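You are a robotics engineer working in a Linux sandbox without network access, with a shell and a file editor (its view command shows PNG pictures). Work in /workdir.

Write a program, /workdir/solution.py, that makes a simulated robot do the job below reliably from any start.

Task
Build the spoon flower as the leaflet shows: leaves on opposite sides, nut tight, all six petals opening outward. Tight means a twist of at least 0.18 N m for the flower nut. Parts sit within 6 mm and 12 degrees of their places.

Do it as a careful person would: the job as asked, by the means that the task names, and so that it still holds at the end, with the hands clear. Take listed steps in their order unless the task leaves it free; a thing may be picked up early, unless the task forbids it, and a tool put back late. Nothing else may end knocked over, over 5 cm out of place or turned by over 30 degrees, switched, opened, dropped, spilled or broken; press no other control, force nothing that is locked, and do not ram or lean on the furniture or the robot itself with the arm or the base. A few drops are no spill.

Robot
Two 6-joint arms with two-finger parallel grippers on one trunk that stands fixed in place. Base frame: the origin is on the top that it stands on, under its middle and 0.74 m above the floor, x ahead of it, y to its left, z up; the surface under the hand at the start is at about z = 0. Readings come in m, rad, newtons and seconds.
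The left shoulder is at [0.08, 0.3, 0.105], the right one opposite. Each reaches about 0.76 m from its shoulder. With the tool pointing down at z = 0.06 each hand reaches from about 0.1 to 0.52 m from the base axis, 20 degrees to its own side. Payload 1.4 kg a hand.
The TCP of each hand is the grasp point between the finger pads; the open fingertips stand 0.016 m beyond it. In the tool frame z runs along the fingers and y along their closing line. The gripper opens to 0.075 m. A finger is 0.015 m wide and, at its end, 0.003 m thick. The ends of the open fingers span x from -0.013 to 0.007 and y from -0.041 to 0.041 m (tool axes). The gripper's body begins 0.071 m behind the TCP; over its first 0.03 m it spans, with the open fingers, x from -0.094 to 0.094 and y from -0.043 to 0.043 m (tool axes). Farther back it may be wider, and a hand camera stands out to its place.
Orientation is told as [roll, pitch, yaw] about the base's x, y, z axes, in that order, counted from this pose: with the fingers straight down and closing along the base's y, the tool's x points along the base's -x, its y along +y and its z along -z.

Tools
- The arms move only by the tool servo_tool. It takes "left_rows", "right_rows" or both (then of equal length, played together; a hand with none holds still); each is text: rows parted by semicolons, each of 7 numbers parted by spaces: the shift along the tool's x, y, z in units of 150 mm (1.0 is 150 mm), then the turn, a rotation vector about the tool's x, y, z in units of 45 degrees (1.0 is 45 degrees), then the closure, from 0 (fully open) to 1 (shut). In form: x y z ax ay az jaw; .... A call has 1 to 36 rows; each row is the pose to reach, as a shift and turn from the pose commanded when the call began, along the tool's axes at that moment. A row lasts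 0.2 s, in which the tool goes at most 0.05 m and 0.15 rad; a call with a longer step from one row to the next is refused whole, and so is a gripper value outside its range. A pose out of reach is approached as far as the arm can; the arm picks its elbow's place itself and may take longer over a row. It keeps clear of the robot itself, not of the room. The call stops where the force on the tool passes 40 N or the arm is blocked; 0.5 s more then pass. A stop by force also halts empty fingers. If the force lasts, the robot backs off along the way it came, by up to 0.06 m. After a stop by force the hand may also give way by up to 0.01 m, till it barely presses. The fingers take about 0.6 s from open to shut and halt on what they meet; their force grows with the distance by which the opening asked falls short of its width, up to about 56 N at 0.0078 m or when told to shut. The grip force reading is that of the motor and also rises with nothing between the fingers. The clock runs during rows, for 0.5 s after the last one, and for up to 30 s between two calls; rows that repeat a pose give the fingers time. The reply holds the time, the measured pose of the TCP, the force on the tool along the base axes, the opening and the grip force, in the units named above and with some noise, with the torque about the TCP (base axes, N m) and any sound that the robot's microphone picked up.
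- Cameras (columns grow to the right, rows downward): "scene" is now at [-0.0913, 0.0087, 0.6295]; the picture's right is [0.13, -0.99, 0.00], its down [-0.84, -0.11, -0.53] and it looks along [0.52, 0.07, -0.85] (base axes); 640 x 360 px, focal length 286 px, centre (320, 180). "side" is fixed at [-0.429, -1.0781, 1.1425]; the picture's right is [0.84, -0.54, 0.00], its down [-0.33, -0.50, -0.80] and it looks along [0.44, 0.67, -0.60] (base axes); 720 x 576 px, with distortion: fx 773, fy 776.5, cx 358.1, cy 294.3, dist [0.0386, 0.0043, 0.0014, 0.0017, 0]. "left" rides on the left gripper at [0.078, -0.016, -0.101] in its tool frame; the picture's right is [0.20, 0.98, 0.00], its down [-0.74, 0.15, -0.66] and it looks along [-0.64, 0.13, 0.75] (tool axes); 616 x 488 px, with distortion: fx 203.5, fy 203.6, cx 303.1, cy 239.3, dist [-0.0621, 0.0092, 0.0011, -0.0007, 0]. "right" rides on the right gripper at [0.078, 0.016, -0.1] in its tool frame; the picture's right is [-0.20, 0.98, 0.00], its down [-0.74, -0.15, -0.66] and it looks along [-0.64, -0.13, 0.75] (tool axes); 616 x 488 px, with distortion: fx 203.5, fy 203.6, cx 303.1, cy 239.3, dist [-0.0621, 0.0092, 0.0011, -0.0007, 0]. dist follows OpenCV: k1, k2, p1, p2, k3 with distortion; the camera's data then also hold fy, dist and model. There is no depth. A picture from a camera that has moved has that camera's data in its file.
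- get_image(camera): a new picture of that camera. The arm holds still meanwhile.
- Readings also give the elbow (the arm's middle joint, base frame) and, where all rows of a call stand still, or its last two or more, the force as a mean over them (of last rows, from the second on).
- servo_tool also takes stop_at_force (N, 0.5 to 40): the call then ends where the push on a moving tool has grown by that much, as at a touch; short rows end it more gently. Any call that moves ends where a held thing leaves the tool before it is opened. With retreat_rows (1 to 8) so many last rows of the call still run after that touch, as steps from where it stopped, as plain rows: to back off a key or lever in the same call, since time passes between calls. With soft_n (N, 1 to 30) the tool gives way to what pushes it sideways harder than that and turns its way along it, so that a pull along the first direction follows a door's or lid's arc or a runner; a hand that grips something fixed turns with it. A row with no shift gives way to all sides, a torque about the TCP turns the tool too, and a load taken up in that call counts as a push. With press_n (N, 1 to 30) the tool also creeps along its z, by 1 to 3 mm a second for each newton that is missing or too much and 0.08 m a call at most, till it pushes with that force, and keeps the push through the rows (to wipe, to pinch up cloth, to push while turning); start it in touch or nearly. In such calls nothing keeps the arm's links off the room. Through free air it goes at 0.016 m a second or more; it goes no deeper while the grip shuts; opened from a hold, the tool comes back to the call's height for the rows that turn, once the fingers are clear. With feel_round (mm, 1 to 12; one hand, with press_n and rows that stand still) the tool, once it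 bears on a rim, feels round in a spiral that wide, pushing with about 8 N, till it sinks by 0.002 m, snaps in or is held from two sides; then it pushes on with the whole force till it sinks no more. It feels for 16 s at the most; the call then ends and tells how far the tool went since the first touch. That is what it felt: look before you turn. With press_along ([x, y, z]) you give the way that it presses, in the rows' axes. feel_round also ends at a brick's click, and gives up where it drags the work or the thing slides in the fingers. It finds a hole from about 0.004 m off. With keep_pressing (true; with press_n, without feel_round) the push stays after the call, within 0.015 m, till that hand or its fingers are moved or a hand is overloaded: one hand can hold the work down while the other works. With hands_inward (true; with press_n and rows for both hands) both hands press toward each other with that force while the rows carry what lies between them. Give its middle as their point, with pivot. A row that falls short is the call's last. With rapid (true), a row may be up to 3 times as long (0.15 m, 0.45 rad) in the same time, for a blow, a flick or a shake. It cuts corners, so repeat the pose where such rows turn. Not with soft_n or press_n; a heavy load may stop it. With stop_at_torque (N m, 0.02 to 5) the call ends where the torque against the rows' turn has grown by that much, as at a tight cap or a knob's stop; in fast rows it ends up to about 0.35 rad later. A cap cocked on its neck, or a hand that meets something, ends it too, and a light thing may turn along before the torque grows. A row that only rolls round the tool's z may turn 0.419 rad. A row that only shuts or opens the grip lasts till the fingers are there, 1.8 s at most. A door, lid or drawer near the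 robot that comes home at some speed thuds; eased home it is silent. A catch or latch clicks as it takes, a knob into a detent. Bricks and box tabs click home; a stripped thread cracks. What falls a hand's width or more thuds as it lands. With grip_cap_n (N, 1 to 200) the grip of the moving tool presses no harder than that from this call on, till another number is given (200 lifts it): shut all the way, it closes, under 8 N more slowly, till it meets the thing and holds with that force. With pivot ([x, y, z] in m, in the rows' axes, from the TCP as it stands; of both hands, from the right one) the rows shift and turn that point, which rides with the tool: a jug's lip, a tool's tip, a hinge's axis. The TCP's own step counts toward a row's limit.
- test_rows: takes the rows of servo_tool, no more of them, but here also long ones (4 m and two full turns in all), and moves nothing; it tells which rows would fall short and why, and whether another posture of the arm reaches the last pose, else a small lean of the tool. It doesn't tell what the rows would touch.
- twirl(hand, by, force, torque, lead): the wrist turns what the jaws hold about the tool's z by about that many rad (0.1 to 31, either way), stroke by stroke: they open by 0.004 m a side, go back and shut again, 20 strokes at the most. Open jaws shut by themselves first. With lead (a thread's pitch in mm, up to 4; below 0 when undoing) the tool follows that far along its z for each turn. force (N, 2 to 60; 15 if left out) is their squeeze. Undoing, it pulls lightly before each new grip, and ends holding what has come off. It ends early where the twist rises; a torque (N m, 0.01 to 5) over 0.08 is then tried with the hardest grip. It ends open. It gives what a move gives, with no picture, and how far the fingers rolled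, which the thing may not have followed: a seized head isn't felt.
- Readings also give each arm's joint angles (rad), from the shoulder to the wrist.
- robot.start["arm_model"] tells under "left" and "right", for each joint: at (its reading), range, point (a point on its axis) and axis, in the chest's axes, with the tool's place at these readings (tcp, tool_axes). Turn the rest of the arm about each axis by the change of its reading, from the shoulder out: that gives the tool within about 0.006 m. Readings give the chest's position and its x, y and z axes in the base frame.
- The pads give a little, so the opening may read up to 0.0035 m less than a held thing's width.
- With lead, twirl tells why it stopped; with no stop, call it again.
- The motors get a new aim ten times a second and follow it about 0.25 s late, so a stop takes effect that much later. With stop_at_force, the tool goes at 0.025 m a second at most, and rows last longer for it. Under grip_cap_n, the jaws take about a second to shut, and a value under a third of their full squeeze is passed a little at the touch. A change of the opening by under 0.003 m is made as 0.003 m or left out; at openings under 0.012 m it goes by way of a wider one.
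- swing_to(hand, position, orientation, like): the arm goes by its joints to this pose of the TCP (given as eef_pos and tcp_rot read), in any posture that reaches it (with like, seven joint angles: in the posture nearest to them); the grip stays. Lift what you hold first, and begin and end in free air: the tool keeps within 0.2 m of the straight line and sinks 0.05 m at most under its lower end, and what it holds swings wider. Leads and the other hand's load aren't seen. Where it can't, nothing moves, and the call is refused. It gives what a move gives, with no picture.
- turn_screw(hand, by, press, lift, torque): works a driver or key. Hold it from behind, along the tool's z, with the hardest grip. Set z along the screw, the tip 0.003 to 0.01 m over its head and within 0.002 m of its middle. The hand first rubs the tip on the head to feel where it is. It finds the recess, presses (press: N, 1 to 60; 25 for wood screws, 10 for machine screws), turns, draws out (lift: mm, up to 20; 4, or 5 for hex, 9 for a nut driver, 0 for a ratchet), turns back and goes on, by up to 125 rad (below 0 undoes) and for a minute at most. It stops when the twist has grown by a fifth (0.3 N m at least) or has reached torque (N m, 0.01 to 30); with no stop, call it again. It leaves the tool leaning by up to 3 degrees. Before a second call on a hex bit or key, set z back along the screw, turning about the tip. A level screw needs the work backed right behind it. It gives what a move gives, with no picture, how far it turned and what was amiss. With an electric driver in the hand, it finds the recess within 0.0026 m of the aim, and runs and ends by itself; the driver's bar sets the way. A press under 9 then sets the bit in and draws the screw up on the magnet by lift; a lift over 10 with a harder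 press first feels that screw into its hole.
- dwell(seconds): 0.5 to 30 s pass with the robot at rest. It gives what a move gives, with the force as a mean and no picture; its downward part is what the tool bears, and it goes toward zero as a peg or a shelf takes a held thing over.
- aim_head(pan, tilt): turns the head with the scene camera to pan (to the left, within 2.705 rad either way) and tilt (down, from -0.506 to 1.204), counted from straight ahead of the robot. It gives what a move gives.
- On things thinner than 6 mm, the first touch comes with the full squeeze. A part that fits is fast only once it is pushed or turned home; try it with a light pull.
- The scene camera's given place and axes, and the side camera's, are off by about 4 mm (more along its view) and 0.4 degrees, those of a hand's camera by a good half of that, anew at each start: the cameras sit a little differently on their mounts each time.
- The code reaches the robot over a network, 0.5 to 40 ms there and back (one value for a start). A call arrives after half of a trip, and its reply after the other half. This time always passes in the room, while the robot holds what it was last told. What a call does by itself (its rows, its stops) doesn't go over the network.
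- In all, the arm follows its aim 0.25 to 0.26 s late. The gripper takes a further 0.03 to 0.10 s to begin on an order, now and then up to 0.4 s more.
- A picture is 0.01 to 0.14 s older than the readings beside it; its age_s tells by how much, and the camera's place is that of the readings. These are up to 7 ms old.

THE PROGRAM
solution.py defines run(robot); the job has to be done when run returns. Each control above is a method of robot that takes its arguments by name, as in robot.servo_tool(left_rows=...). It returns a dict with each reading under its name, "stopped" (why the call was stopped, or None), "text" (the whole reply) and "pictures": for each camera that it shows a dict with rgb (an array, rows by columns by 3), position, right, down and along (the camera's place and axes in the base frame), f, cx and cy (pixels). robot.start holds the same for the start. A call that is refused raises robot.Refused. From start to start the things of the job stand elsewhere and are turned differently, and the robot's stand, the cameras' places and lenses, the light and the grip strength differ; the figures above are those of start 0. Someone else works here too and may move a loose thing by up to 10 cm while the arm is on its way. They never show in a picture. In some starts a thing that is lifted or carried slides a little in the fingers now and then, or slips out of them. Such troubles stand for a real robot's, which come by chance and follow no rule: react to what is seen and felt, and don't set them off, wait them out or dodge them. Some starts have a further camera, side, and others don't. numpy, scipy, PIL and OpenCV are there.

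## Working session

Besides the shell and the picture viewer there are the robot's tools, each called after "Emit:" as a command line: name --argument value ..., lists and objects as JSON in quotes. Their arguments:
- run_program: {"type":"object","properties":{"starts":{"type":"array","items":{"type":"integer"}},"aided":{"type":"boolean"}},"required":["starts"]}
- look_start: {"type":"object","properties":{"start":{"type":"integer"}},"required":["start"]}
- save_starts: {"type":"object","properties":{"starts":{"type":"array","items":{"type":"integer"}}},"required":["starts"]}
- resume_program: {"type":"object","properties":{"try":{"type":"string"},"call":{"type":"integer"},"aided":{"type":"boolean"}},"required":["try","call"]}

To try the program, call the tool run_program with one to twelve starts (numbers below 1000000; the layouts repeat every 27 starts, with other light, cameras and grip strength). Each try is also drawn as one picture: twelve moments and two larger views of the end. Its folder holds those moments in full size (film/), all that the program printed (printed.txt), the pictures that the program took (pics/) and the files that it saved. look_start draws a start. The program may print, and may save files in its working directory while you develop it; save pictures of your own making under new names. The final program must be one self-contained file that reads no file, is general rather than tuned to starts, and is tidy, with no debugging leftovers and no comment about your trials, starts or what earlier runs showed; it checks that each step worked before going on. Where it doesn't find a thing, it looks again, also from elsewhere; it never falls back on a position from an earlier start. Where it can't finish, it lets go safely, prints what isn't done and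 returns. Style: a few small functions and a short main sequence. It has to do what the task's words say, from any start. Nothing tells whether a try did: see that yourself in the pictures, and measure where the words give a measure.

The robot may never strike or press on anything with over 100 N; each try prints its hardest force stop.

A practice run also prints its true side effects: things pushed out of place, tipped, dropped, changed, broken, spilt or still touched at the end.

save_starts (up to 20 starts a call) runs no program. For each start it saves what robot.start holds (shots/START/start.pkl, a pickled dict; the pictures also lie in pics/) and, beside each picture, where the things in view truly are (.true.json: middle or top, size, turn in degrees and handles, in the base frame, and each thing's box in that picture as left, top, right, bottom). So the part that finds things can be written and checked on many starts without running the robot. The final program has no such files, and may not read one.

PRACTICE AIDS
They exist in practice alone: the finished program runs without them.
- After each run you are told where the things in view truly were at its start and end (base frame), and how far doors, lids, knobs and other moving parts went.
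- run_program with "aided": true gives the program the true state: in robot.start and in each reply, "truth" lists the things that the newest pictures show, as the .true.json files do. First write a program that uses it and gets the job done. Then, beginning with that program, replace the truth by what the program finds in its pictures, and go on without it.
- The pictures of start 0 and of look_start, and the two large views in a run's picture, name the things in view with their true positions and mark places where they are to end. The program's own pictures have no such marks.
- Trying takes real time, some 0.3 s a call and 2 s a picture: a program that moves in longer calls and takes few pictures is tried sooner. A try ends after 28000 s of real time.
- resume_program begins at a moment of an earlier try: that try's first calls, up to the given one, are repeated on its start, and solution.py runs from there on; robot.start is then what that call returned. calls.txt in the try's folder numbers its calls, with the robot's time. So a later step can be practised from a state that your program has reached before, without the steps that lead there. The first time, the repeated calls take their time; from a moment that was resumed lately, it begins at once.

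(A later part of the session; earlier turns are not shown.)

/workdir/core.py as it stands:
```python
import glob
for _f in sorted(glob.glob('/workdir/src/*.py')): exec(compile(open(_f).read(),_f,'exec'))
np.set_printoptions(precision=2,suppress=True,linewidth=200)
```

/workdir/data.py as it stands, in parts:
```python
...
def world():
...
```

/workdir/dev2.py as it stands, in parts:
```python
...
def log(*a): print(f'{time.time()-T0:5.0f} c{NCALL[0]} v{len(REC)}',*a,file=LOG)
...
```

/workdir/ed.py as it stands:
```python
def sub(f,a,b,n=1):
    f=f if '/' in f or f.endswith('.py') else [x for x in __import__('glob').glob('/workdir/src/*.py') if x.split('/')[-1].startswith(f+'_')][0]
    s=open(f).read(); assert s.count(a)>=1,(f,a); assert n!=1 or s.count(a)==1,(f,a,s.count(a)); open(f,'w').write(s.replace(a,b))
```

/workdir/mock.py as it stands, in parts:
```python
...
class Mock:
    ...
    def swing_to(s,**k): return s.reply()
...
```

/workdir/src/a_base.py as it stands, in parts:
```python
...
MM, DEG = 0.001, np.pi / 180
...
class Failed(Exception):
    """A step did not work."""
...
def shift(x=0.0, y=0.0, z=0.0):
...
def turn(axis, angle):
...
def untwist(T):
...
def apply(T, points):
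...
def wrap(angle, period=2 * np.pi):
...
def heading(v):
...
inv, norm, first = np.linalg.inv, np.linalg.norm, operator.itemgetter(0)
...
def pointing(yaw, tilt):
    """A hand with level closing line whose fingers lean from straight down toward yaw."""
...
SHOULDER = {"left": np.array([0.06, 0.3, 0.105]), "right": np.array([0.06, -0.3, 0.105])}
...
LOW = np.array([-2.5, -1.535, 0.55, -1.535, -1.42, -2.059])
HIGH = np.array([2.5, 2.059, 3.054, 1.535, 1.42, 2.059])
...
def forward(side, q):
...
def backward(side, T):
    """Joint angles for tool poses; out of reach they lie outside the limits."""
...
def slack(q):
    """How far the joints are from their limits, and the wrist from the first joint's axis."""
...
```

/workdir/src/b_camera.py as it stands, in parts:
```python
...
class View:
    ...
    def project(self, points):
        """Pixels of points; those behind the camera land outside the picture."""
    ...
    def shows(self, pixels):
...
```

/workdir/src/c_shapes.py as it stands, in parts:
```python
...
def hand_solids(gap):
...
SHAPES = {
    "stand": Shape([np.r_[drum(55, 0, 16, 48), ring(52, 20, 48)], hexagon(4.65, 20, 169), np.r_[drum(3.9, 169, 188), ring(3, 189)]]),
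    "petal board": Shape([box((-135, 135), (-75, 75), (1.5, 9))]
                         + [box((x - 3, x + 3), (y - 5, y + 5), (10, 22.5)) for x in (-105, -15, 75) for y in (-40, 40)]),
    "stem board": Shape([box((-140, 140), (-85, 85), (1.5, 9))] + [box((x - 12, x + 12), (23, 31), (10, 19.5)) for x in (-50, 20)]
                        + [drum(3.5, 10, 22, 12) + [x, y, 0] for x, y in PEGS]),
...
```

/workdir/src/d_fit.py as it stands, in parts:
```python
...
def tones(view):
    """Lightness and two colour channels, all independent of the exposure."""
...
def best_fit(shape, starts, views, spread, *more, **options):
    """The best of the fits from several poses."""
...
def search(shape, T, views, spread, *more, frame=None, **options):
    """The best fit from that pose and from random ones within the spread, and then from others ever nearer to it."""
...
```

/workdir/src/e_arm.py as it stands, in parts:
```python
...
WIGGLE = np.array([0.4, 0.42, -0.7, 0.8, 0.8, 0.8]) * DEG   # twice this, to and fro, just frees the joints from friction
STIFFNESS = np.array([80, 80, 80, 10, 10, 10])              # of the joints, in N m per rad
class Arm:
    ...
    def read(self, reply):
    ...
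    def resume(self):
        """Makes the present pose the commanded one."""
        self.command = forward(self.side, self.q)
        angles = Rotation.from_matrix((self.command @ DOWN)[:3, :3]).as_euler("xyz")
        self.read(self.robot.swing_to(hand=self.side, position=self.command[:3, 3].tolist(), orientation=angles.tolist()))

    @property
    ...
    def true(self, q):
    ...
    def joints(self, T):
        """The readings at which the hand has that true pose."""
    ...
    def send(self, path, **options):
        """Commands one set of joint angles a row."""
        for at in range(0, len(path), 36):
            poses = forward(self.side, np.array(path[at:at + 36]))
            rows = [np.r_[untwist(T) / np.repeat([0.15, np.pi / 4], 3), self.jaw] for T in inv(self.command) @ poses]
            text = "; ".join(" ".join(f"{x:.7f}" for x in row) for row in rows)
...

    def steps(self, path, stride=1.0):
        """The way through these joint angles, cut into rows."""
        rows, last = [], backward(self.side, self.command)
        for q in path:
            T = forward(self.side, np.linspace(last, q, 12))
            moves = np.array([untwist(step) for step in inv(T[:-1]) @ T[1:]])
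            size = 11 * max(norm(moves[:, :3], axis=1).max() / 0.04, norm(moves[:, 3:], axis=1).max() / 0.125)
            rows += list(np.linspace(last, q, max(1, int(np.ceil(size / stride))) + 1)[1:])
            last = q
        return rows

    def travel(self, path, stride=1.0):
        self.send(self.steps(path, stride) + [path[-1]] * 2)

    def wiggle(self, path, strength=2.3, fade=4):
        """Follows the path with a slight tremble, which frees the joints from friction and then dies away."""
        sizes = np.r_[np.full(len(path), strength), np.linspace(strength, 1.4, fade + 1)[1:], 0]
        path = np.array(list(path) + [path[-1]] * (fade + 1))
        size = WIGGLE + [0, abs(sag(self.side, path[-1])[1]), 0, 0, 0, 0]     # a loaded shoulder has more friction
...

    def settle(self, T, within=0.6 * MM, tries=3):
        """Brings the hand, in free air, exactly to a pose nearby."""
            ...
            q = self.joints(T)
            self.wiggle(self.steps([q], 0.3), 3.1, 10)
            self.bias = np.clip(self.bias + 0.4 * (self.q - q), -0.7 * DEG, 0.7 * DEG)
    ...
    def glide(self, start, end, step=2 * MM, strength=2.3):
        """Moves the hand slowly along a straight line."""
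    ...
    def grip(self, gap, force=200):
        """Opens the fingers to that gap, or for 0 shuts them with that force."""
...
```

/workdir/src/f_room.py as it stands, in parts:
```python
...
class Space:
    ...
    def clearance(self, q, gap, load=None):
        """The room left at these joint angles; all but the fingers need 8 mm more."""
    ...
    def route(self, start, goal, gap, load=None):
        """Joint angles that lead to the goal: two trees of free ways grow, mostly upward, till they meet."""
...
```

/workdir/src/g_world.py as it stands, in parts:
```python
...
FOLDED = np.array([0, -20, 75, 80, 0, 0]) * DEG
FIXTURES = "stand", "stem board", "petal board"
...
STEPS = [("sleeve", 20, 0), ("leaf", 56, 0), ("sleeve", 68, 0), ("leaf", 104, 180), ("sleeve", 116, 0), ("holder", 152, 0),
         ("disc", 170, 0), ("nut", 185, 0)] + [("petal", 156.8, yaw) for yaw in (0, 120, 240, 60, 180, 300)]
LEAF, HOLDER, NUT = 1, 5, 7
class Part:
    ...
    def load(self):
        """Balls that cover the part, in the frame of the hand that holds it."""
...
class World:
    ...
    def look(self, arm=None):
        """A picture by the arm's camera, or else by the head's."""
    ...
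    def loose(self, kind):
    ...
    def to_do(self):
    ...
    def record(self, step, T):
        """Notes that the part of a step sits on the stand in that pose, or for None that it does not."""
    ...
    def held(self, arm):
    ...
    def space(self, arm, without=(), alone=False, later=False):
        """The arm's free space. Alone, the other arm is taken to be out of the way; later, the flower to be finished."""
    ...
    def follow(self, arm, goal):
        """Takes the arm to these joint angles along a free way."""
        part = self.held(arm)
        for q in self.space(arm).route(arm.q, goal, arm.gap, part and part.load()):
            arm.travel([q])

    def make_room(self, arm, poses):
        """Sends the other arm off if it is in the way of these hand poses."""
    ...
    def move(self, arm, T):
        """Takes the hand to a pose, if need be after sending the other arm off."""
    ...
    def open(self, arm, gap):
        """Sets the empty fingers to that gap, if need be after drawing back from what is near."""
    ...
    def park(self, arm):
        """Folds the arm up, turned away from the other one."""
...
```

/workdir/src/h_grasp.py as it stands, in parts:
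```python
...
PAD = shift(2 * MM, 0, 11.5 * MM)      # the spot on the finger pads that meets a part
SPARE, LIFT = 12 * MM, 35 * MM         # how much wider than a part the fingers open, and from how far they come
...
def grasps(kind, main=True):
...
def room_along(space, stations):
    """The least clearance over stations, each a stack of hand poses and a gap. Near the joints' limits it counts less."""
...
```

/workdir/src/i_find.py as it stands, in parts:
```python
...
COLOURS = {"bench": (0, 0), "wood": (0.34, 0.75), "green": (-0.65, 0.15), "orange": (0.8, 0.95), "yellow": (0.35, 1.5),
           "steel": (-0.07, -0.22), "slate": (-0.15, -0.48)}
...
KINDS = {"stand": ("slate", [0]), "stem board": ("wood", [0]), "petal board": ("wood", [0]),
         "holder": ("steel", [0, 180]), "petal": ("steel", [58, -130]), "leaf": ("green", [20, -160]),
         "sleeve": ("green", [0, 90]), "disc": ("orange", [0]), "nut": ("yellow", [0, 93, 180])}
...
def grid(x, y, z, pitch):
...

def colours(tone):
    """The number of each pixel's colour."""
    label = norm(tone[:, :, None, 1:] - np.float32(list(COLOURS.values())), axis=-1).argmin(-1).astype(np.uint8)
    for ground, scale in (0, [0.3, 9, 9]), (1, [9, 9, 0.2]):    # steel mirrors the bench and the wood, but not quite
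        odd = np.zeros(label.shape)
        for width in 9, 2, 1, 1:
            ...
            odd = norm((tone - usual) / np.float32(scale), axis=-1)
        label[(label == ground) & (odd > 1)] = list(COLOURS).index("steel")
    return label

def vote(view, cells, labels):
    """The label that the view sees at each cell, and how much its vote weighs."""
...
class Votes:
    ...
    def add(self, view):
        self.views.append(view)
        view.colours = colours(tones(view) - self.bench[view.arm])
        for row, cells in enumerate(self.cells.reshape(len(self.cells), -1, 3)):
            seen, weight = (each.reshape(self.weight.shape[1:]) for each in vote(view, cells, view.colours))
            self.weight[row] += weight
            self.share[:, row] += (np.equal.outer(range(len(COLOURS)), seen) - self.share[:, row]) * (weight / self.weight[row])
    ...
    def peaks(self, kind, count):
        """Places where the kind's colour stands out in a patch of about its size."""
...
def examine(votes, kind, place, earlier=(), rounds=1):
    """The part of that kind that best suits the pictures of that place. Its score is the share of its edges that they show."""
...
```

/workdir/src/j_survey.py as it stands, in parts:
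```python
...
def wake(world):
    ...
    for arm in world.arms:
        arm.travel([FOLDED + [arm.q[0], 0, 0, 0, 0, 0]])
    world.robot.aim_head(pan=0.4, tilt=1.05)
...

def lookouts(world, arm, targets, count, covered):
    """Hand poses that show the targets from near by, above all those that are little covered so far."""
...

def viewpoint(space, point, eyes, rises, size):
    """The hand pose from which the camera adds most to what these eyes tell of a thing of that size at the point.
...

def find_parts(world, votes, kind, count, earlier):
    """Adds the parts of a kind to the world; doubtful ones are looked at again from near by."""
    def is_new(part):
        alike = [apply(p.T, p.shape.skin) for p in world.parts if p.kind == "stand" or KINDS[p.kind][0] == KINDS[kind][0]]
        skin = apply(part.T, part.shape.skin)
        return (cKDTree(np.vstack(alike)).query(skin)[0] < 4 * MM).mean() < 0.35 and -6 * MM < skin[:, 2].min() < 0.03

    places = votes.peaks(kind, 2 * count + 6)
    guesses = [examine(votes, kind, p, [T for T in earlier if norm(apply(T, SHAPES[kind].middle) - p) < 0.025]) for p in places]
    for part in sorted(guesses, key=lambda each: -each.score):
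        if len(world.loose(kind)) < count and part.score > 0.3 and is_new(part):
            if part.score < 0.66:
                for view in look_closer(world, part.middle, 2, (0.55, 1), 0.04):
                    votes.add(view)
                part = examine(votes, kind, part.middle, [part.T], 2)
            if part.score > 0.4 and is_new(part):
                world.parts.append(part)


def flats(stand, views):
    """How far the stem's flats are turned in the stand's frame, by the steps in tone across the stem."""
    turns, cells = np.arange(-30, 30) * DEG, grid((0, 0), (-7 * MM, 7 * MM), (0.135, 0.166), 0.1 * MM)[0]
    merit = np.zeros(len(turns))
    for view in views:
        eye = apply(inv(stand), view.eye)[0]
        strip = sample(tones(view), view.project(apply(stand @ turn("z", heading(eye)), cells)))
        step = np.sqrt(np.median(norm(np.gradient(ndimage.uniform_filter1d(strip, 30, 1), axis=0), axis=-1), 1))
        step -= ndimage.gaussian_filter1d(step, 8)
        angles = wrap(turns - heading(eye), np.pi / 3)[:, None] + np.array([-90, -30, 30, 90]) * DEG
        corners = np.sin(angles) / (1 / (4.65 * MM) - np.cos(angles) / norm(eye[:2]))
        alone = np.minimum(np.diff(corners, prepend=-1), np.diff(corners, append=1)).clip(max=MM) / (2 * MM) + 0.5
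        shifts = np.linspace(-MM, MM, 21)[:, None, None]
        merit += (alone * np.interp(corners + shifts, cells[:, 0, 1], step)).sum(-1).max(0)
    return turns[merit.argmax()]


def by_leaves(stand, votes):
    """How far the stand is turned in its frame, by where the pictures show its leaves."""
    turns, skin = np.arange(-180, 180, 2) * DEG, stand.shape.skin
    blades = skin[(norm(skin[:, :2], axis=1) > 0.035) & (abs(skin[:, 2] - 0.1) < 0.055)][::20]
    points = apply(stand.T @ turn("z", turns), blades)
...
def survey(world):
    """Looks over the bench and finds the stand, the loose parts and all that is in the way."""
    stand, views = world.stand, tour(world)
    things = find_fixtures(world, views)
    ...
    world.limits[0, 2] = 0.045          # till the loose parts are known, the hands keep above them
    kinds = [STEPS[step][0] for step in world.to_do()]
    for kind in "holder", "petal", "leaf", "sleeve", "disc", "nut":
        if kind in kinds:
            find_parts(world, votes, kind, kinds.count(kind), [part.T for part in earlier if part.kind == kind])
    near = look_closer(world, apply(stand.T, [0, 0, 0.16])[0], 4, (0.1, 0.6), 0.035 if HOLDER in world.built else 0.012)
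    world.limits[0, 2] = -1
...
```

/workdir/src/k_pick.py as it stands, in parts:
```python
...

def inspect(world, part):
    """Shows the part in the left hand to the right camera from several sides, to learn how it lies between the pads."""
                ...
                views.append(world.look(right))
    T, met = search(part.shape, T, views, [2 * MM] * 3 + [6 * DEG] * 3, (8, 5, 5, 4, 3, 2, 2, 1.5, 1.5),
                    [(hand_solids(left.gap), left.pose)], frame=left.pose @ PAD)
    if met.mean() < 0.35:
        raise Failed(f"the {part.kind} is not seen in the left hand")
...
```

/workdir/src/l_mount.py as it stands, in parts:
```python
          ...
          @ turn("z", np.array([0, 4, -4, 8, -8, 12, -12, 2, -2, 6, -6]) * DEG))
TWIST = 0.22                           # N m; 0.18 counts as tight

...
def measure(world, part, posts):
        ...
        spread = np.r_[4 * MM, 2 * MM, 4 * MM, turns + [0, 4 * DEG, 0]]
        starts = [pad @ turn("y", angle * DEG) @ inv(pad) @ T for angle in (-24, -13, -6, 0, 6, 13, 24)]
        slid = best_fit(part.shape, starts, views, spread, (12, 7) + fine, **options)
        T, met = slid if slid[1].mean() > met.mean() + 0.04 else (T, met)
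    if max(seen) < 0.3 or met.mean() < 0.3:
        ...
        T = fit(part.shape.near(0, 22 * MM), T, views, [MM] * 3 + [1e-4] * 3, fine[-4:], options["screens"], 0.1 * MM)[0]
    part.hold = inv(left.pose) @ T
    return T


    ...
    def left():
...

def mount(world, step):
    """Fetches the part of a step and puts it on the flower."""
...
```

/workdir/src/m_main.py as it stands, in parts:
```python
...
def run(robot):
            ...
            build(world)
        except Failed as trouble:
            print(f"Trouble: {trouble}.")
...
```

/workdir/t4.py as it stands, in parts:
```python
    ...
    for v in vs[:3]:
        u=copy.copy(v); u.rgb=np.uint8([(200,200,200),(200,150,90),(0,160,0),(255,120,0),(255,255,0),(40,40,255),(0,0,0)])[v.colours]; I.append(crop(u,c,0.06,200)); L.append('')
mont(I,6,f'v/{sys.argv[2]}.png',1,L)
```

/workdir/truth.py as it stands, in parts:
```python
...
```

View /workdir/v/a.png

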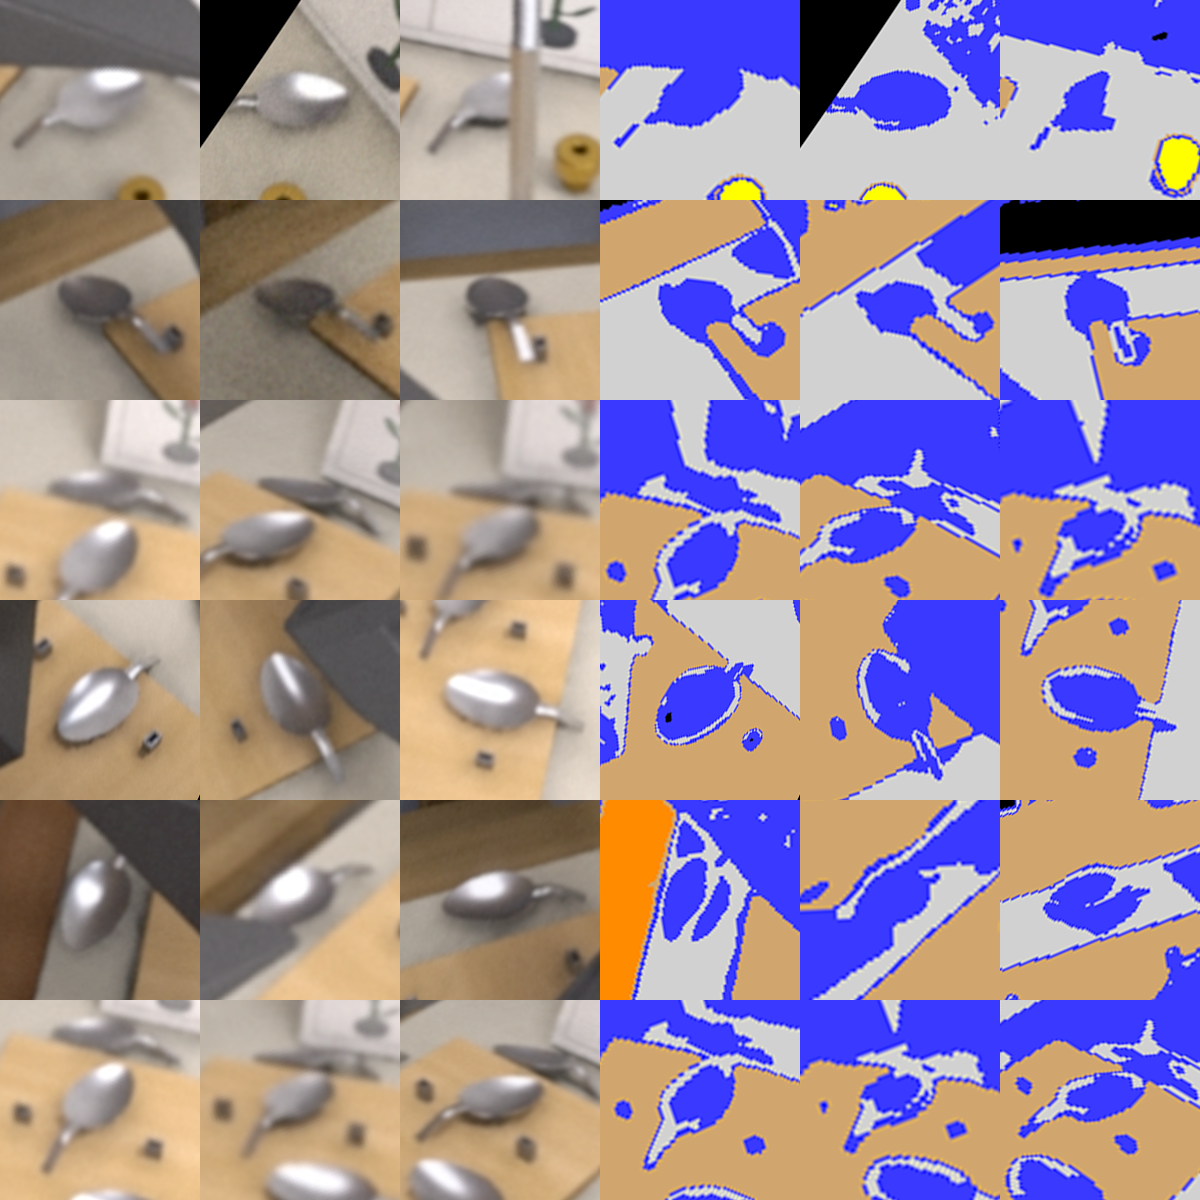

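View /workdir/start0/pics/000_side.png

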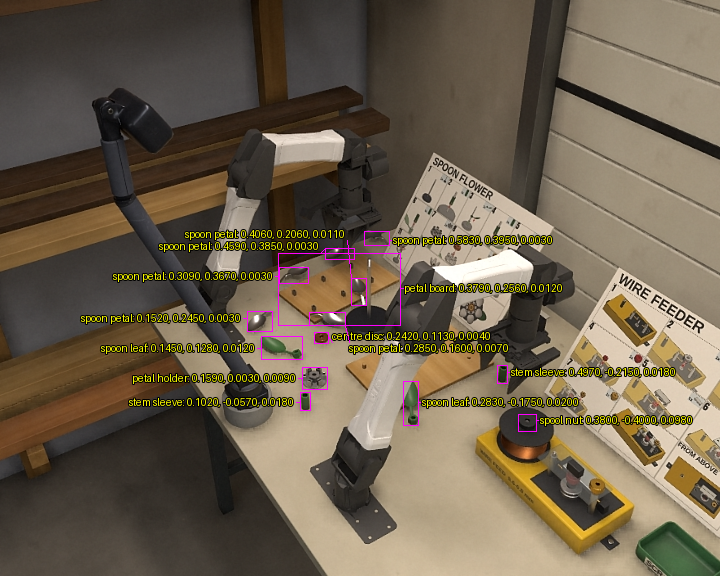

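```bash
cd /workdir; cp -r src old/src_v6; cat > /tmp/dist.py <<'E'
import sys; sys.path.insert(0,'/workdir')
import json,glob,numpy as np
np.set_printoptions(precision=2,suppress=True,linewidth=200)
R={}
for s in range(27):
    T={}
    for f in glob.glob(f'/workdir/shots/{s}/pics/*.true.json'):
        d=json.load(open(f)); d=d if isinstance(d,list) else d.get('things',d)
        for t in d: T[t['name'],tuple(t.get('centre',t.get('top',[0])))]=t
    st=[t for t in T.values() if t['name']=='flower stand']
    if not st: continue
    y=st[0]['centre'][1]
    for t in T.values():
        if 'centre' in t: R.setdefault(t['name'],[]).append((t['centre'][0],t['centre'][1]-y-0.305,t['centre'][2]))
for k,v in R.items():
    v=np.array(v)
    if len(v)>5: print(k,len(v),'x',np.percentile(v[:,0],[0,5,50,95,100]),'y-end',np.percentile(v[:,1],[0,5,50,95,100]),'z',v[:,2].max())
E
python3 /tmp/dist.py; cat mock4.py; cat mock.py | head -60
```

```text
"""full-flow dry run from a survey dump, with perception stubbed: python3 mock4.py 039_start17"""
import sys,runpy,os,time,pickle; sys.path.insert(0,'/workdir')
from mock import Mock
import numpy as np
folder=sys.argv[1]; s=int(folder.split('start')[1]); m=Mock(s); G=runpy.run_path('/workdir/solution.py'); G=G['run'].__globals__
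S=pickle.load(open(f'/workdir/runs/{folder}/survey0.pkl','rb')); m.truth=S['truth']
def survey(w):
    if w.parts: print('second survey'); sys.exit()
    w.clutter=S['clutter']; w.parts=[G['Part'](k,T,s) for k,T,s,*_ in S['parts']]; w.stand=w.parts[0]; w.stand.T=G['shift'](*w.stand.T[:3,3])@G['turn']('z',-np.pi/2)
    for a,e in zip(w.arms,S['errors']): a.errors=e
G['survey']=survey; G['bench_end']=lambda v:S['end']; G['fit']=lambda shape,T,*a,**k:(T,np.full(9,.8))
G['Arm'].press=lambda s,T,p,f:s.send([s.joints(G['shift'](z=-0.004)@T)]*3)
_st=m.servo_tool
def servo(**k):
    r=_st(**k); w=G['WORLD'][0]
    for a in w.arms:
        if a.jaw==1: m.gap[a.side]=r[a.side+'_finger_gap']=W.get(a.side,0.025)
    if 'stop_at_torque' in k:
        W['n']=W.get('n',0)+1
        if W['n']>4: r['stopped']='torque'
    return r
m.servo_tool=servo; W={}
_c=G['close_on']
def close_on(w,a,p,pose,width): W[a.side]=width; _c(w,a,p,pose,width)
G['close_on']=close_on
import cProfile; t=time.time(); cProfile.runctx('G["run"](m)',globals(),{},'prof'); print('calls',m.calls,'sim',m.t,'real',time.time()-t)
"""dry run: python3 mock.py START  (kinematics only, pictures are stale)"""
import sys,pickle,numpy as np,runpy,time
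from scipy.spatial.transform import Rotation as Rot
from truth import things
import core
class Mock:
    class Refused(Exception): pass
    def __init__(s,n):
        s.start=pickle.load(open(f'/workdir/shots/{n}/start.pkl','rb')); s.truth=things(n); s.T={}; s.gap={'left':.075,'right':.075}; s.calls=0; s.t=0
        for h in s.gap:
            T=core.shift(*s.start[h+'_eef_pos']); T[:3,:3]=Rot.from_euler('xyz',s.start[h+'_tcp_rot']).as_matrix(); s.T[h]=T@core.DOWN
    def reply(s):
        r={'stopped':None,'text':'','time_s':s.t}; s.calls+=1
        for h,T in s.T.items(): r.update({h+'_eef_pos':T[:3,3].tolist(),h+'_tcp_rot':Rot.from_matrix((T@core.DOWN)[:3,:3]).as_euler('xyz').tolist(),h+'_finger_gap':s.gap[h],h+'_finger_force':0,h+'_contact_force':[0,0,0],h+'_wrist_torque':[0,0,0]})
        return r
    def swing_to(s,**k): return s.reply()
    def dwell(s,**k): return s.reply()
    def aim_head(s,**k): return s.reply()
    def servo_tool(s,rapid=False,**k):
        for h in s.T:
            if h+'_rows' in k:
                R=np.array([r.split() for r in k[h+'_rows'].split(';')],float); assert len(R)<=36; P=[s.T[h]]+[s.T[h]@core.twist(r[:6]*np.repeat([.15,np.pi/4],3)) for r in R]
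                for a,b in zip(P,P[1:]):
                    d=core.untwist(np.linalg.inv(a)@b); assert np.linalg.norm(d[:3])<.05*(1+2*rapid) and np.linalg.norm(d[3:])<.15*(1+2*rapid),d
                    if core.slack(core.backward(h,b))<0: print('mock: beyond limits',h,core.backward(h,b)/core.DEG,[f.name for f in __import__('traceback').extract_stack()][-9:-1]) if core.slack(core.backward(h,a))>=0 else 0
                s.T[h]=P[-1]; s.gap[h]=max(0.075*(1-R[-1,6]),0.05 if R[-1,6]==1 else 0); s.t+=.2*len(R)+.5
        return s.reply()
    def get_image(s,camera):
        p=dict(s.start['pictures'][camera])
        if camera in s.T:
            C=s.T[camera]@core.MOUNT[camera]; p.update(position=C[:3,3],right=C[:3,0],down=C[:3,1],along=C[:3,2])
        return {'pictures':{camera:p},'truth':s.truth}
if __name__=='__main__':
    m=Mock(int(sys.argv[1])); t=time.time(); runpy.run_path('/workdir/solution.py')['run'](m); print('calls',m.calls,'sim',m.t,'real',time.time()-t)
```

```bash
cd /workdir; cat truth.py | head -30; cat > /tmp/dist.py <<'E'
import sys; sys.path.insert(0,'/workdir')
import numpy as np
from truth import things
np.set_printoptions(precision=2,suppress=True,linewidth=200)
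R={}
for s in range(27):
    T=things(s)
    st=[t for t in T if t['name']=='flower stand']
    if not st: continue
    y=st[0]['centre'][1]
    for t in T:
        if 'centre' in t: R.setdefault(t['name'],[]).append((t['centre'][0],t['centre'][1]-y-0.305,t['centre'][2]))
for k,v in R.items():
    v=np.array(v)
    if len(v)>5: print(k,len(v),'x',np.percentile(v[:,0],[0,5,50,95,100]),'y-end',np.percentile(v[:,1],[0,5,50,95,100]),'z',v[:,2].max())
E
python3 /tmp/dist.py
```

```text
import json,glob,sys
def things(s):
    T={}
    for f in sorted(glob.glob(f'/workdir/shots/{s}/pics/*.true.json')):
        for t in json.load(open(f))['things']:
            T[(t['name'],tuple(t['centre']))]=t
    return sorted(T.values(),key=lambda t:t['name'])
if __name__=='__main__':
  for s in sys.argv[1:]:
    print('--',s)
    for t in things(s):
        print('  %-13s'%t['name'],t['centre'],'yaw',t['yaw'],'tilt',t['tilt'],{k:v for k,v in t.items() if k not in('name','centre','yaw','tilt','box','size','foot_top_z')} or '')
```

```bash
cd /workdir; python3 /tmp/dist.py
```

```text
(no output)
```

```bash
cd /workdir; ls shots | tr '\n' ' '; ls shots/0 shots/0/pics; python3 truth.py 0 | head -30; cat /tmp/dist.py | head -5
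```

```text
0 1 10 11 12 13 14 15 16 17 18 19 2 20 21 22 23 24 25 26 3 4 5 6 7 8 9 shots/0:
pics
start.pkl

shots/0/pics:
000_left.json
000_left.png
000_left.true.json
000_right.json
000_right.png
000_right.true.json
000_scene.json
000_scene.png
000_scene.true.json
000_side.json
000_side.png
000_side.true.json
-- 0
  centre disc   [0.242, 0.113, 0.004] yaw 105.0 tilt 0 
  flower nut    [0.484, 0.087, 0.013] yaw 99.0 tilt 0 
  petal board   [0.379, 0.256, 0.012] yaw -83.0 tilt 0 
  petal holder  [0.159, 0.003, 0.009] yaw 32.0 tilt 0 
  spool nut     [0.38, -0.4, 0.098] yaw -90.0 tilt 0 
  spoon leaf    [0.283, -0.175, 0.02] yaw 62.0 tilt 5 
  spoon leaf    [0.145, 0.128, 0.012] yaw 118.0 tilt 20 
  spoon petal   [0.285, 0.16, 0.007] yaw -47.0 tilt 67 
  spoon petal   [0.583, 0.395, 0.003] yaw 104.0 tilt 58 
  spoon petal   [0.459, 0.385, 0.003] yaw -178.0 tilt 58 
  spoon petal   [0.406, 0.206, 0.011] yaw 72.0 tilt 48 
  spoon petal   [0.152, 0.245, 0.003] yaw -154.0 tilt 58 
  spoon petal   [0.309, 0.367, 0.003] yaw 9.0 tilt 58 
  stem sleeve   [0.497, -0.215, 0.018] yaw -169.0 tilt 0 
  stem sleeve   [0.552, -0.175, 0.018] yaw -29.0 tilt 0 
  stem sleeve   [0.102, -0.057, 0.018] yaw 176.0 tilt 0 
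import sys; sys.path.insert(0,'/workdir')
import numpy as np
from truth import things
np.set_printoptions(precision=2,suppress=True,linewidth=200)
R={}
```

```bash
cd /workdir; cat > /tmp/e1.py <<'E'
import sys; sys.path.insert(0,'/workdir')
from ed import *
s=open('src/j_survey.py').read()
a=s.index('def lookouts('); b=s.index('def viewpoint(')
s=s[:a]+'''def lookouts(world, arm, targets, count, covered, height):
    """Hand poses that show the targets from near by, above all those that are little covered so far."""
    hand, camera = outlooks(arm, targets, (height - 0.07, 0.42), (0.7, 1))
    q, eye = arm.joints(hand), camera[:, :3, 3]
    good = np.flatnonzero((camera[:, 2, 2] < -0.55) & (abs(eye[:, 2] - height) < 0.09) & (hand[:, 2, 3] > height - 0.11))[:2500]
    good = good[world.space(arm, alone=True).clearance(q[good], arm.gap) > 15 * MM]
    q, hand, eye = q[good], hand[good], eye[good, None]
    worth = in_sight(arm, camera[good], targets, 5 * MM) * eye[..., 2] / np.maximum(norm(targets - eye, axis=-1), height) ** 5
    chosen = []
    for _ in range(count if len(good) else 0):
        best = np.log(20 + covered + worth).sum(1).argmax()
        chosen.append(best)
        covered += worth[best]
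        worth[norm(eye - eye[best], axis=(1, 2)) < 0.08] *= 0.2
    return hand[sorted(chosen, key=lambda i: q[i, 5])]


def tour(world, counts, height, used=()):
    """So many pictures of the work place by each hand's camera, from about that height, to add to those already used."""
    targets = grid((0.02, 0.62), (world.end - 0.76, world.end), (0, 0), 0.05).reshape(-1, 3)
    targets = targets[cKDTree(world.clutter).query(targets)[0] > 0.02]
    views, covered = [], np.zeros(len(targets))
    for view in used:
        covered += view.shows(view.project(targets)) * view.eye[2] / np.maximum(norm(targets - view.eye, axis=1), height) ** 5
    for arm, count in zip((world.right, world.left), counts):
        for T in lookouts(world, arm, targets, count, covered, height):
            with contextlib.suppress(Failed):
                world.move(arm, T)
                views.append(world.look(arm))
        world.park(arm)
    return views


def high_tour(world):
    """A tour on which the hands keep above all that may stand on the bench."""
    for arm in world.arms:
        world.park(arm)
    top = world.stand.shape.points[:, 2].max() + 6 * MM
    world.clutter = np.vstack([world.clutter, grid((0.26, 0.54), (-0.8, 1), (top, top), 0.01).reshape(-1, 3),
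                               grid((0.54, 0.8), (-0.8, 1), (0.2, 0.28), 0.01).reshape(-1, 3)])
    return tour(world, (10, 13), 0.27)


'''+s[b:]
open('src/j_survey.py','w').write(s)
sub('j','stand, views = world.stand, tour(world)','stand, views = world.stand, high_tour(world)')
sub('j','''    kinds = [STEPS[step][0] for step in world.to_do()]
''','''    for view in tour(world, (3, 8), 0.19, views):
        votes.add(view)
    kinds = [STEPS[step][0] for step in world.to_do()]
''')

# arm: refused calls and joint limits
sub('e','''        self.read(self.robot.swing_to(hand=self.side, position=self.command[:3, 3].tolist(), orientation=angles.tolist()))
''','''        self.sure = False
        with contextlib.suppress(self.robot.Refused):
            self.read(self.robot.swing_to(hand=self.side, position=self.command[:3, 3].tolist(), orientation=angles.tolist()))
            self.sure = True
''')
sub('e','''        """Makes the present pose the commanded one."""''','''        """Makes the present pose the commanded one. If that is refused, the next way through free air makes up for it."""''')
sub('e','''        self.send(self.steps(path, stride) + [path[-1]] * 2)
''','''        self.send(self.steps(path, stride) + [path[-1]] * 2)
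        if not self.sure:
            self.resume()
''')
sub('e','''        sizes = np.r_[np.full(len(path), strength), np.linspace(strength, 1.4, fade + 1)[1:], 0]
''','''        if slack(path[-1]) < 0:
            raise Failed(f"the {self.side} arm does not reach that far")
        sizes = np.r_[np.full(len(path), strength), np.linspace(strength, 1.4, fade + 1)[1:], 0]
''')
sub('e','''            poses = forward(self.side, np.array(path[at:at + 36]))
''','''            poses = forward(self.side, np.clip(path[at:at + 36], LOW, HIGH))
''')
E
python3 /tmp/e1.py; grep -n "LOW\b" src/a_base.py; python3 - <<'E'
import pickle
S=pickle.load(open('/workdir/shots/0/start.pkl','rb')); print(S['arm_model']['left'])
E
```

```text
91:LOW = np.array([-2.5, -1.535, 0.55, -1.535, -1.42, -2.059])
128:    return np.minimum(np.minimum(q - LOW, HIGH - q).min(-1), 5 * (radius - 0.06))
{'at': [0.00977, 0.43162, 0.0, 1.32854, 1.3844, 1.56015, 0.01344], 'range': [[-2.58309, 3.01942], [-1.53589, 2.05949], [0.0, 0.0], [0.03491, 3.05433], [-1.53589, 1.53589], [0.03491, 3.10669], [-2.05949, 2.05949]], 'point': [[0.06, 0.3, -0.0409], [0.08, 0.2998, 0.0], [0.08, 0.2998, 0.0], [0.1904, 0.2987, 0.2398], [0.4423, 0.2962, 0.2527], [0.4816, 0.2959, 0.1785], [0.442, 0.2959, 0.1434]], 'axis': [[0.0, 0.0, -1.0], [0.0098, 1.0, 0.0], [0.0, 0.0, 0.0], [0.0098, 1.0, 0.0], [0.0098, 1.0, 0.0], [1.0, -0.0098, -0.0029], [0.003, 0.0106, 0.9999]], 'slides': [False, False, False, False, False, False, False], 'tcp': [0.3976, 0.2943, 0.0125], 'tool_axes': [[-1.0, -0.0036, 0.0031], [-0.0036, 0.9999, -0.0106], [-0.003, -0.0106, -0.9999]]}
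```

```bash
cd /workdir; cat > /tmp/e2.py <<'E'
import sys; sys.path.insert(0,'/workdir')
from ed import *
sub('i','''        view.colours = colours(tones(view) - self.bench[view.arm])
        for row, cells in enumerate(self.cells.reshape(len(self.cells), -1, 3)):
            seen, weight = (each.reshape(self.weight.shape[1:]) for each in vote(view, cells, view.colours))
''','''        view.colours = colours(tones(view) - self.bench[view.arm], int(view.f[0] * 0.06 / view.eye[2]))
        for row, cells in enumerate(self.cells.reshape(len(self.cells), -1, 3)):
            seen, weight = (each.reshape(self.weight.shape[1:]) for each in vote(view, cells, view.colours))
            weight *= seen < len(COLOURS)
''')
sub('i','''def colours(tone):
    """The number of each pixel's colour."""''','''def colours(tone, widest):
    """The number of each pixel's colour. Grey areas that are wider than any part get a number of their own."""''')
sub('i','''    label = norm(tone[:, :, None, 1:] - np.float32(list(COLOURS.values())), axis=-1).argmin(-1).astype(np.uint8)
''','''    label = norm(tone[:, :, None, 1:] - np.float32(list(COLOURS.values())), axis=-1).argmin(-1).astype(np.uint8)
    steel = list(COLOURS).index("steel")
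''')
sub('i','''        label[(label == ground) & (odd > 1)] = list(COLOURS).index("steel")
''','''        label[(label == ground) & (odd > 1)] = steel
    grey = cv2.morphologyEx(np.uint8(label >= steel), cv2.MORPH_CLOSE, np.ones((7, 7)))
    wide = cv2.distanceTransform(np.uint8(cv2.distanceTransform(grey, cv2.DIST_L2, 3) < widest / 2), cv2.DIST_L2, 3) < widest / 2
    label[wide & (label == steel)] = len(COLOURS)
''')
sub('t4.py',"(40,40,255),(0,0,0)])","(40,40,255),(0,0,0),(255,0,255)])")
E
python3 /tmp/e2.py; export OMP_NUM_THREADS=1; (timeout 300 python3 t4.py 041_start25 a > /tmp/a.txt 2>&1 &  timeout 300 python3 t4.py 041_start1 b > /tmp/b.txt 2>&1; wait); cat /tmp/a.txt /tmp/b.txt
```

```text
[0.496, 0.159, 0.003] 58 peak 3 5 score 0.51 err 2 at truth 0.58 [0.39, 0.41, 0.43, 0.45] [0.46, 0.42, 0.47, 0.49]
[0.246, 0.361, 0.007] 67 peak 2 3 score 0.47 err 25 at truth 0.71 [0.36, 0.37, 0.44, 0.44] [0.47, 0.46, 0.43, 0.44]
[0.519, 0.287, 0.004] 60 peak 20 46 score 0.31 err 43 at truth 0.4 [0.46, 0.49, 0.5, 0.53] [0.19, 0.21, 0.18, 0.21]
[0.389, 0.23, 0.011] 48 peak 1 2 score 0.71 err 2 at truth 0.7 [0.36, 0.37, 0.37, 0.38] [0.52, 0.51, 0.48, 0.48]
[0.431, 0.383, 0.003] 58 peak 8 6 score 0.57 err 3 at truth 0.59 [0.36, 0.44, 0.46, 0.48] [0.27, 0.23, 0.23, 0.23]
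[0.452, 0.284, 0.013] 58 peak 7 3 score 0.69 err 1 at truth 0.7 [0.42, 0.45, 0.45, 0.48] [0.35, 0.27, 0.25, 0.32]
[0.401, 0.487, 0.013] 58 peak 9 8 score 0.75 err 2 at truth 0.75 [0.37, 0.37, 0.39, 0.4] [0.39, 0.34, 0.24, 0.29]
[0.493, 0.481, 0.011] 48 peak 3 3 score 0.6 err 3 at truth 0.62 [0.39, 0.46, 0.46, 0.48] [0.37, 0.37, 0.33, 0.31]
[0.174, 0.569, 0.003] 58 peak 0 3 score 0.61 err 3 at truth 0.61 [0.27, 0.3, 0.31, 0.34] [0.56, 0.65, 0.69, 0.61]
[0.409, 0.567, 0.011] 50 peak 10 13 score 0.45 err 27 at truth 0.45 [0.4, 0.41, 0.42, 0.42] [0.23, 0.25, 0.28, 0.24]
[0.482, 0.332, 0.003] 58 peak 2 2 score 0.7 err 1 at truth 0.7 [0.37, 0.39, 0.45, 0.5] [0.58, 0.44, 0.51, 0.63]
[0.468, 0.604, 0.0] 41 peak 17 6 score 0.4 err 8 at truth 0.44 [0.45, 0.45, 0.48, 0.54] [0.21, 0.25, 0.22, 0.18]
```

```bash
cd /workdir; cat > /tmp/e3.py <<'E'
import sys; sys.path.insert(0,'/workdir')
from ed import *
# ---- paced travel
sub('e','''    def steps(self, path, stride=1.0):
        """The way through these joint angles, cut into rows."""
        rows, last = [], backward(self.side, self.command)
        for q in path:
            T = forward(self.side, np.linspace(last, q, 12))
            moves = np.array([untwist(step) for step in inv(T[:-1]) @ T[1:]])
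            size = 11 * max(norm(moves[:, :3], axis=1).max() / 0.04, norm(moves[:, 3:], axis=1).max() / 0.125)
            rows += list(np.linspace(last, q, max(1, int(np.ceil(size / stride))) + 1)[1:])
            last = q
        return rows

    def travel(self, path, stride=1.0):
        self.send(self.steps(path, stride) + [path[-1]] * 2)
''','''    def steps(self, goal, stride=1.0):
        """The way from here to these joint angles, cut into rows."""
        T = forward(self.side, np.linspace(self.q, goal, 12))
        moves = np.array([untwist(step) for step in inv(T[:-1]) @ T[1:]])
        size = 11 * max(norm(moves[:, :3], axis=1).max() / 0.04, norm(moves[:, 3:], axis=1).max() / 0.125)
        return np.linspace(self.q, goal, int(size / stride) + 2)

    def travel(self, goal, clearance=None):
        """Goes straight to these joint angles, slowly where there is little room, and leads by as much as friction holds back."""
        rows = self.steps(goal)
        room = ndimage.minimum_filter1d(clearance(rows), 3) if clearance else np.ones(len(rows))
        time = np.cumsum(0.03 / room.clip(0.008, 0.03))
        share = np.interp(np.linspace(time[0], time[-1], int(time[-1] - time[0]) + 2), time, np.linspace(0, 1, len(rows)))
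        lead = np.clip(goal - self.q, -abs(WIGGLE), abs(WIGGLE)) - self.bias
        self.send(self.q + np.outer(np.r_[share, 1, 1], goal - self.q) + lead, rapid=True)
''')
sub('e','self.wiggle(self.steps([q], 0.3), 3.1, 10)','self.wiggle(self.steps(q, 0.3)[1:], 3.1, 10)')
sub('g','''        part = self.held(arm)
        for q in self.space(arm).route(arm.q, goal, arm.gap, part and part.load()):
            arm.travel([q])
''','''        part, space = self.held(arm), self.space(arm)
        load = part and part.load()
        for q in space.route(arm.q, goal, arm.gap, load):
            arm.travel(q, functools.partial(space.clearance, gap=arm.gap, load=load))
''')
sub('j','arm.travel([FOLDED + [arm.q[0], 0, 0, 0, 0, 0]])','arm.travel(FOLDED + [arm.q[0], 0, 0, 0, 0, 0])')

# ---- finding parts
s=open('src/j_survey.py').read()
a=s.index('def find_parts('); b=s.index('def flats(')
s=s[:a]+'''def find_parts(world, votes, kind, count, earlier):
    """Adds parts of a kind to the world till there are so many; doubtful ones are looked at again from near by."""
    def is_new(part, others):
        alike = [apply(p.T, p.shape.skin) for p in others if p.kind == "stand" or KINDS[p.kind][0] == KINDS[kind][0]]
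        skin = apply(part.T, part.shape.skin)
        return (cKDTree(np.vstack(alike)).query(skin)[0] < 4 * MM).mean() < 0.35 and -6 * MM < skin[:, 2].min() < 0.03

    def by_score(parts):
        return sorted(parts, key=lambda part: -part.score)

    places = [p for p in votes.peaks(kind, 2 * count + 8) if all(norm(p - part.middle) > 0.02 for part in world.loose(kind))]
    guesses = [examine(votes, kind, p, [T for T in earlier if norm(apply(T, SHAPES[kind].middle) - p) < 0.025]) for p in places]
    found, missing = [], count - len(world.loose(kind))
    for part in by_score(guesses):
        if sum(each.score > 0.52 for each in found) < missing and part.score > 0.3 and is_new(part, world.parts + found):
            if part.score < 0.62:
                for view in look_closer(world, part.middle, 2, (0.55, 1), 0.04):
                    votes.add(view)
                part = examine(votes, kind, part.middle, [part.T], 3)
            if all(norm(part.middle - each.middle) > 0.01 for each in found):
                found.append(part)
    for part in by_score(found):
        if len(world.loose(kind)) < count and part.score > 0.42 and is_new(part, world.parts):
            world.parts.append(part)


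def find_loose(world, votes, earlier):
    """Finds the parts for the steps that are left. While some are missing, it looks from further places."""
    kinds = [STEPS[step][0] for step in world.to_do()]
    for _ in range(3):
        for view in tour(world, (3, 8), 0.19, votes.views):
            votes.add(view)
        for kind in "holder", "petal", "leaf", "sleeve", "disc", "nut":
            if len(world.loose(kind)) < kinds.count(kind):
                find_parts(world, votes, kind, kinds.count(kind), [part.T for part in earlier if part.kind == kind])
        if len(world.parts) == len(FIXTURES) + len(kinds):
            break


'''+s[b:]
a=s.index('    for view in tour(world, (3, 8), 0.19, views):'); b=s.index('    near = look_closer(world, apply(stand.T')
s=s[:a]+'    find_loose(world, votes, earlier)\n'+s[b:]
open('src/j_survey.py','w').write(s)

# ---- inspect with hinge starts
sub('k','''    T, met = search(part.shape, T, views, [2 * MM] * 3 + [6 * DEG] * 3, (8, 5, 5, 4, 3, 2, 2, 1.5, 1.5),
                    [(hand_solids(left.gap), left.pose)], frame=left.pose @ PAD)
''','''    pad = left.pose @ PAD
    options = dict(views=views, spread=[2 * MM] * 3 + [6 * DEG] * 3, reaches=(8, 5, 5, 4, 3, 2, 2, 1.5, 1.5),
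                   screens=[(hand_solids(left.gap), left.pose)], frame=pad)
    T = best_fit(part.shape, swung(T, pad, range(-48, 49, 12)), **options)[0]
    T, met = search(part.shape, T, **options)
''')
sub('k','''def inspect(world, part):''','''def swung(T, pad, degrees):
    """The poses of a held part that has swung between the pads."""
    return pad @ turn("y", np.array(degrees) * DEG) @ inv(pad) @ T


def inspect(world, part):''')
sub('l','''        starts = [pad @ turn("y", angle * DEG) @ inv(pad) @ T for angle in (-24, -13, -6, 0, 6, 13, 24)]
        slid = best_fit(part.shape, starts, views, spread, (12, 7) + fine, **options)
''','''        slid = best_fit(part.shape, swung(T, pad, (-24, -13, -6, 0, 6, 13, 24)), views, spread, (12, 7) + fine, **options)
''')
sub('l','''    part.hold = inv(left.pose) @ T
    return T
''','''    change, part.hold = untwist(inv(T) @ left.pose @ part.hold), inv(left.pose) @ T
    if norm(change[3:]) > 9 * DEG:
        raise Failed(f"the {part.kind} has swung in the grip")
    return T
''')
s=open('src/l_mount.py').read()
a=s.index('def mount('); 
s=s[:a]+'''def bring(world, part, seats):
    """Takes the held part, from above and from outside, over the seat that suits the hand best, and returns that seat."""
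    arm, kind, grasp = world.left, part.kind, inv(part.hold)
    space = world.space(arm, alone=True)
    room = room_to_mount(world, space, kind, seats, grasp, part.width)[:, 0]
    if room.max() < -1.5 * MM:
        raise Failed(f"the {kind} cannot be mounted as the hand holds it")
    seat = seats[(np.minimum(room, 5 * MM) - abs(arm.joints(seats @ grasp)[:, 4:]).sum(1) * MM).argmax()]
    way = rim_of(world, kind, seat) @ shift(*np.linspace([0, 0, 12], [18 * (kind == "petal"), 0, 36], 7).T * MM) @ grasp
    way = way[:max(1, np.logical_and.accumulate(room_along(space, [(way, part.width)]) > 1.5 * MM).sum())]
    world.make_room(arm, way)
    world.move(arm, way[-1])
    arm.glide(way[-1], way[0], 5 * MM)
    return seat


def mount(world, step):
    """Fetches the part of a step and puts it on the flower."""
    kind, arm = STEPS[step][0], world.left
    seats = world.seat(step) @ turn("z", np.arange(TURNS[kind]) * 2 * np.pi / TURNS[kind])
    part = fetch(world, kind, wishes_for(world, kind, seats))
    for attempt in range(3):
        if attempt or kind == "petal":
            inspect(world, part)
        seat = bring(world, part, seats)
        try:
            enter(world, part, seat)
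            lower(world, part, seat)
            break
        except Failed:
            rise = (rim_of(world, kind, seat) - arm.pose @ part.hold)[2, 3] + 20 * MM
            arm.glide(arm.pose, shift(z=max(rise, 10 * MM)) @ arm.pose, 3 * MM)
            check_hold(arm, part)
            if attempt == 2:
                raise
    pose = arm.pose
    world.parts.remove(part)
    arm.grip(release_gap(kind, part.width))
    arm.glide(pose, pose @ BACK, 5 * MM)
    if not confirm(world, step, seat):
        raise Failed(f"the {kind} is not in its place")


def firm_stroke(arm, path, force):
    """Turns the nut in small steps, the first ones with open fingers, and returns the greatest twist that it met.
    That shows in how much more the last joint lags behind its command than in free air."""
    lags, most = [], 0
    with contextlib.suppress(Failed):
        for q in path:
            if len(lags) == 4:
                arm.grip(0, force)
            arm.send([q] * 3)
            lags.append(abs(q[5] - arm.q[5]))
            if len(lags) > 5:
                most = max(most, (np.mean(lags[-2:]) - np.mean(lags[1:4])) * STIFFNESS[5] / np.cos(NUT_TILT))
            if most > TWIST:
                break
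    return most


def tighten(world):
    """Runs the nut down with a light grip, stroke by stroke, and then twists it tight with a firmer one."""
    def hand(angle, sunk):
        return seat @ shift(z=-sunk) @ turn("z", start - angle) @ shift(z=19 * MM) @ pointing(0, NUT_TILT) @ inv(PAD)

    def swing(angle):
        reached = wrap(heading(hand(0, 0)[:3, 1]) - heading(arm.pose[:3, 1]))
        arm.wiggle(arm.joints(hand(np.linspace(reached, angle, 12), sunk)), fade=0)

    arm, seat, gap = world.left, world.seat(NUT), grasps("nut")[0].width + SPARE
    start = heading(apply(inv(seat), SHOULDER["left"])[0]) + np.pi + STROKE / 2
    world.open(arm, gap)
    world.park(world.right)
    world.move(arm, hand(STROKE / 2, 0) @ BACK)
    arm.glide(hand(STROKE / 2, 0) @ BACK, hand(STROKE / 2, 0), 4 * MM)
    snug, twist_met, force = False, 0, 30
    for stroke in range(45):
        sunk = min(stroke * 0.3 * MM, NUT_RUN - MM)
        swing(0)
        arm.settle(hand(0, sunk), 1.2 * MM)
        angles = np.linspace(0, STROKE, 31)[1:]
        path = arm.joints(hand(angles, sunk + MM * angles / STROKE))
        if snug:
            twist_met = firm_stroke(arm, path, force)
            snug, force = twist_met > 0.1, force + 7 * (twist_met > 0.1)
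        else:
            arm.grip(0, 20)
            try:
                arm.send(path[1::2], stop_at_torque=0.11)
            except Failed:
                snug = True
        arm.grip(gap)
        if twist_met > 0.9 * TWIST:
            break
    swing(STROKE / 2)
    arm.glide(hand(STROKE / 2, sunk), hand(STROKE / 2, sunk) @ BACK, 5 * MM)
    world.tight = twist_met > 0.9 * TWIST and confirm(world, NUT, shift(z=-NUT_RUN) @ seat)
    holder = world.stand.T @ world.built[HOLDER]
    if not world.tight:
        world.record(NUT, seat)
        raise Failed("the nut has not come tight on its seat")
    if not confirm(world, HOLDER, holder):
        world.record(HOLDER, holder)
'''
s=s.replace('''TWIST = 0.22                           # N m; 0.18 counts as tight''','''NUT_TILT = 30 * DEG                    # of the hand that turns it
TWIST = 0.25                           # N m; 0.18 counts as tight''')
open('src/l_mount.py','w').write(s)
sub('m','except Failed as trouble:','except (Failed, robot.Refused) as trouble:')
sub('m','with contextlib.suppress(Failed):','with contextlib.suppress(Failed, robot.Refused):')
E
python3 /tmp/e3.py; grep -n "travel\|steps(" src/*.py | grep -v "def "; grep -E "STOP|TIGHT|tight" runs/044_start25/log.txt | cut -c1-300; grep -n "stop_at_torque" runs/044_start25/calls.txt | wc -l
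```

```text
src/e_arm.py:78:        rows = self.steps(goal)
src/e_arm.py:101:            self.wiggle(self.steps(q, 0.3)[1:], 3.1, 10)
src/g_world.py:87:            arm.travel(q, functools.partial(space.clearance, gap=arm.gap, load=load))
src/j_survey.py:18:        arm.travel(FOLDED + [arm.q[0], 0, 0, 0, 0, 0])
  446 c708 v56 TIGHTEN
  664 c843 v56 STOP servo_tool stopped in row 4 (left hand): the torque grew by the amount asked; the commanded pose is now the measured one {'left_contact_force': [-0.6, 1.3, 0.7], 'left_wrist_torque': [0.0, 0.02, -0.13], 'left_finger_force': 16.4, 'right_contact_force': [0.0, 0.4, -0.3], 'right_wr
  674 c850 v56 STOP servo_tool stopped in row 16 (left hand): the torque grew by the amount asked; the commanded pose is now the measured one {'left_contact_force': [-0.6, 1.3, -0.1], 'left_wrist_torque': [-0.16, -0.01, 0.01], 'left_finger_force': 36.7, 'right_contact_force': [0.3, -0.5, 0.0], 'righ
  695 c867 v60   tight 249
0
```

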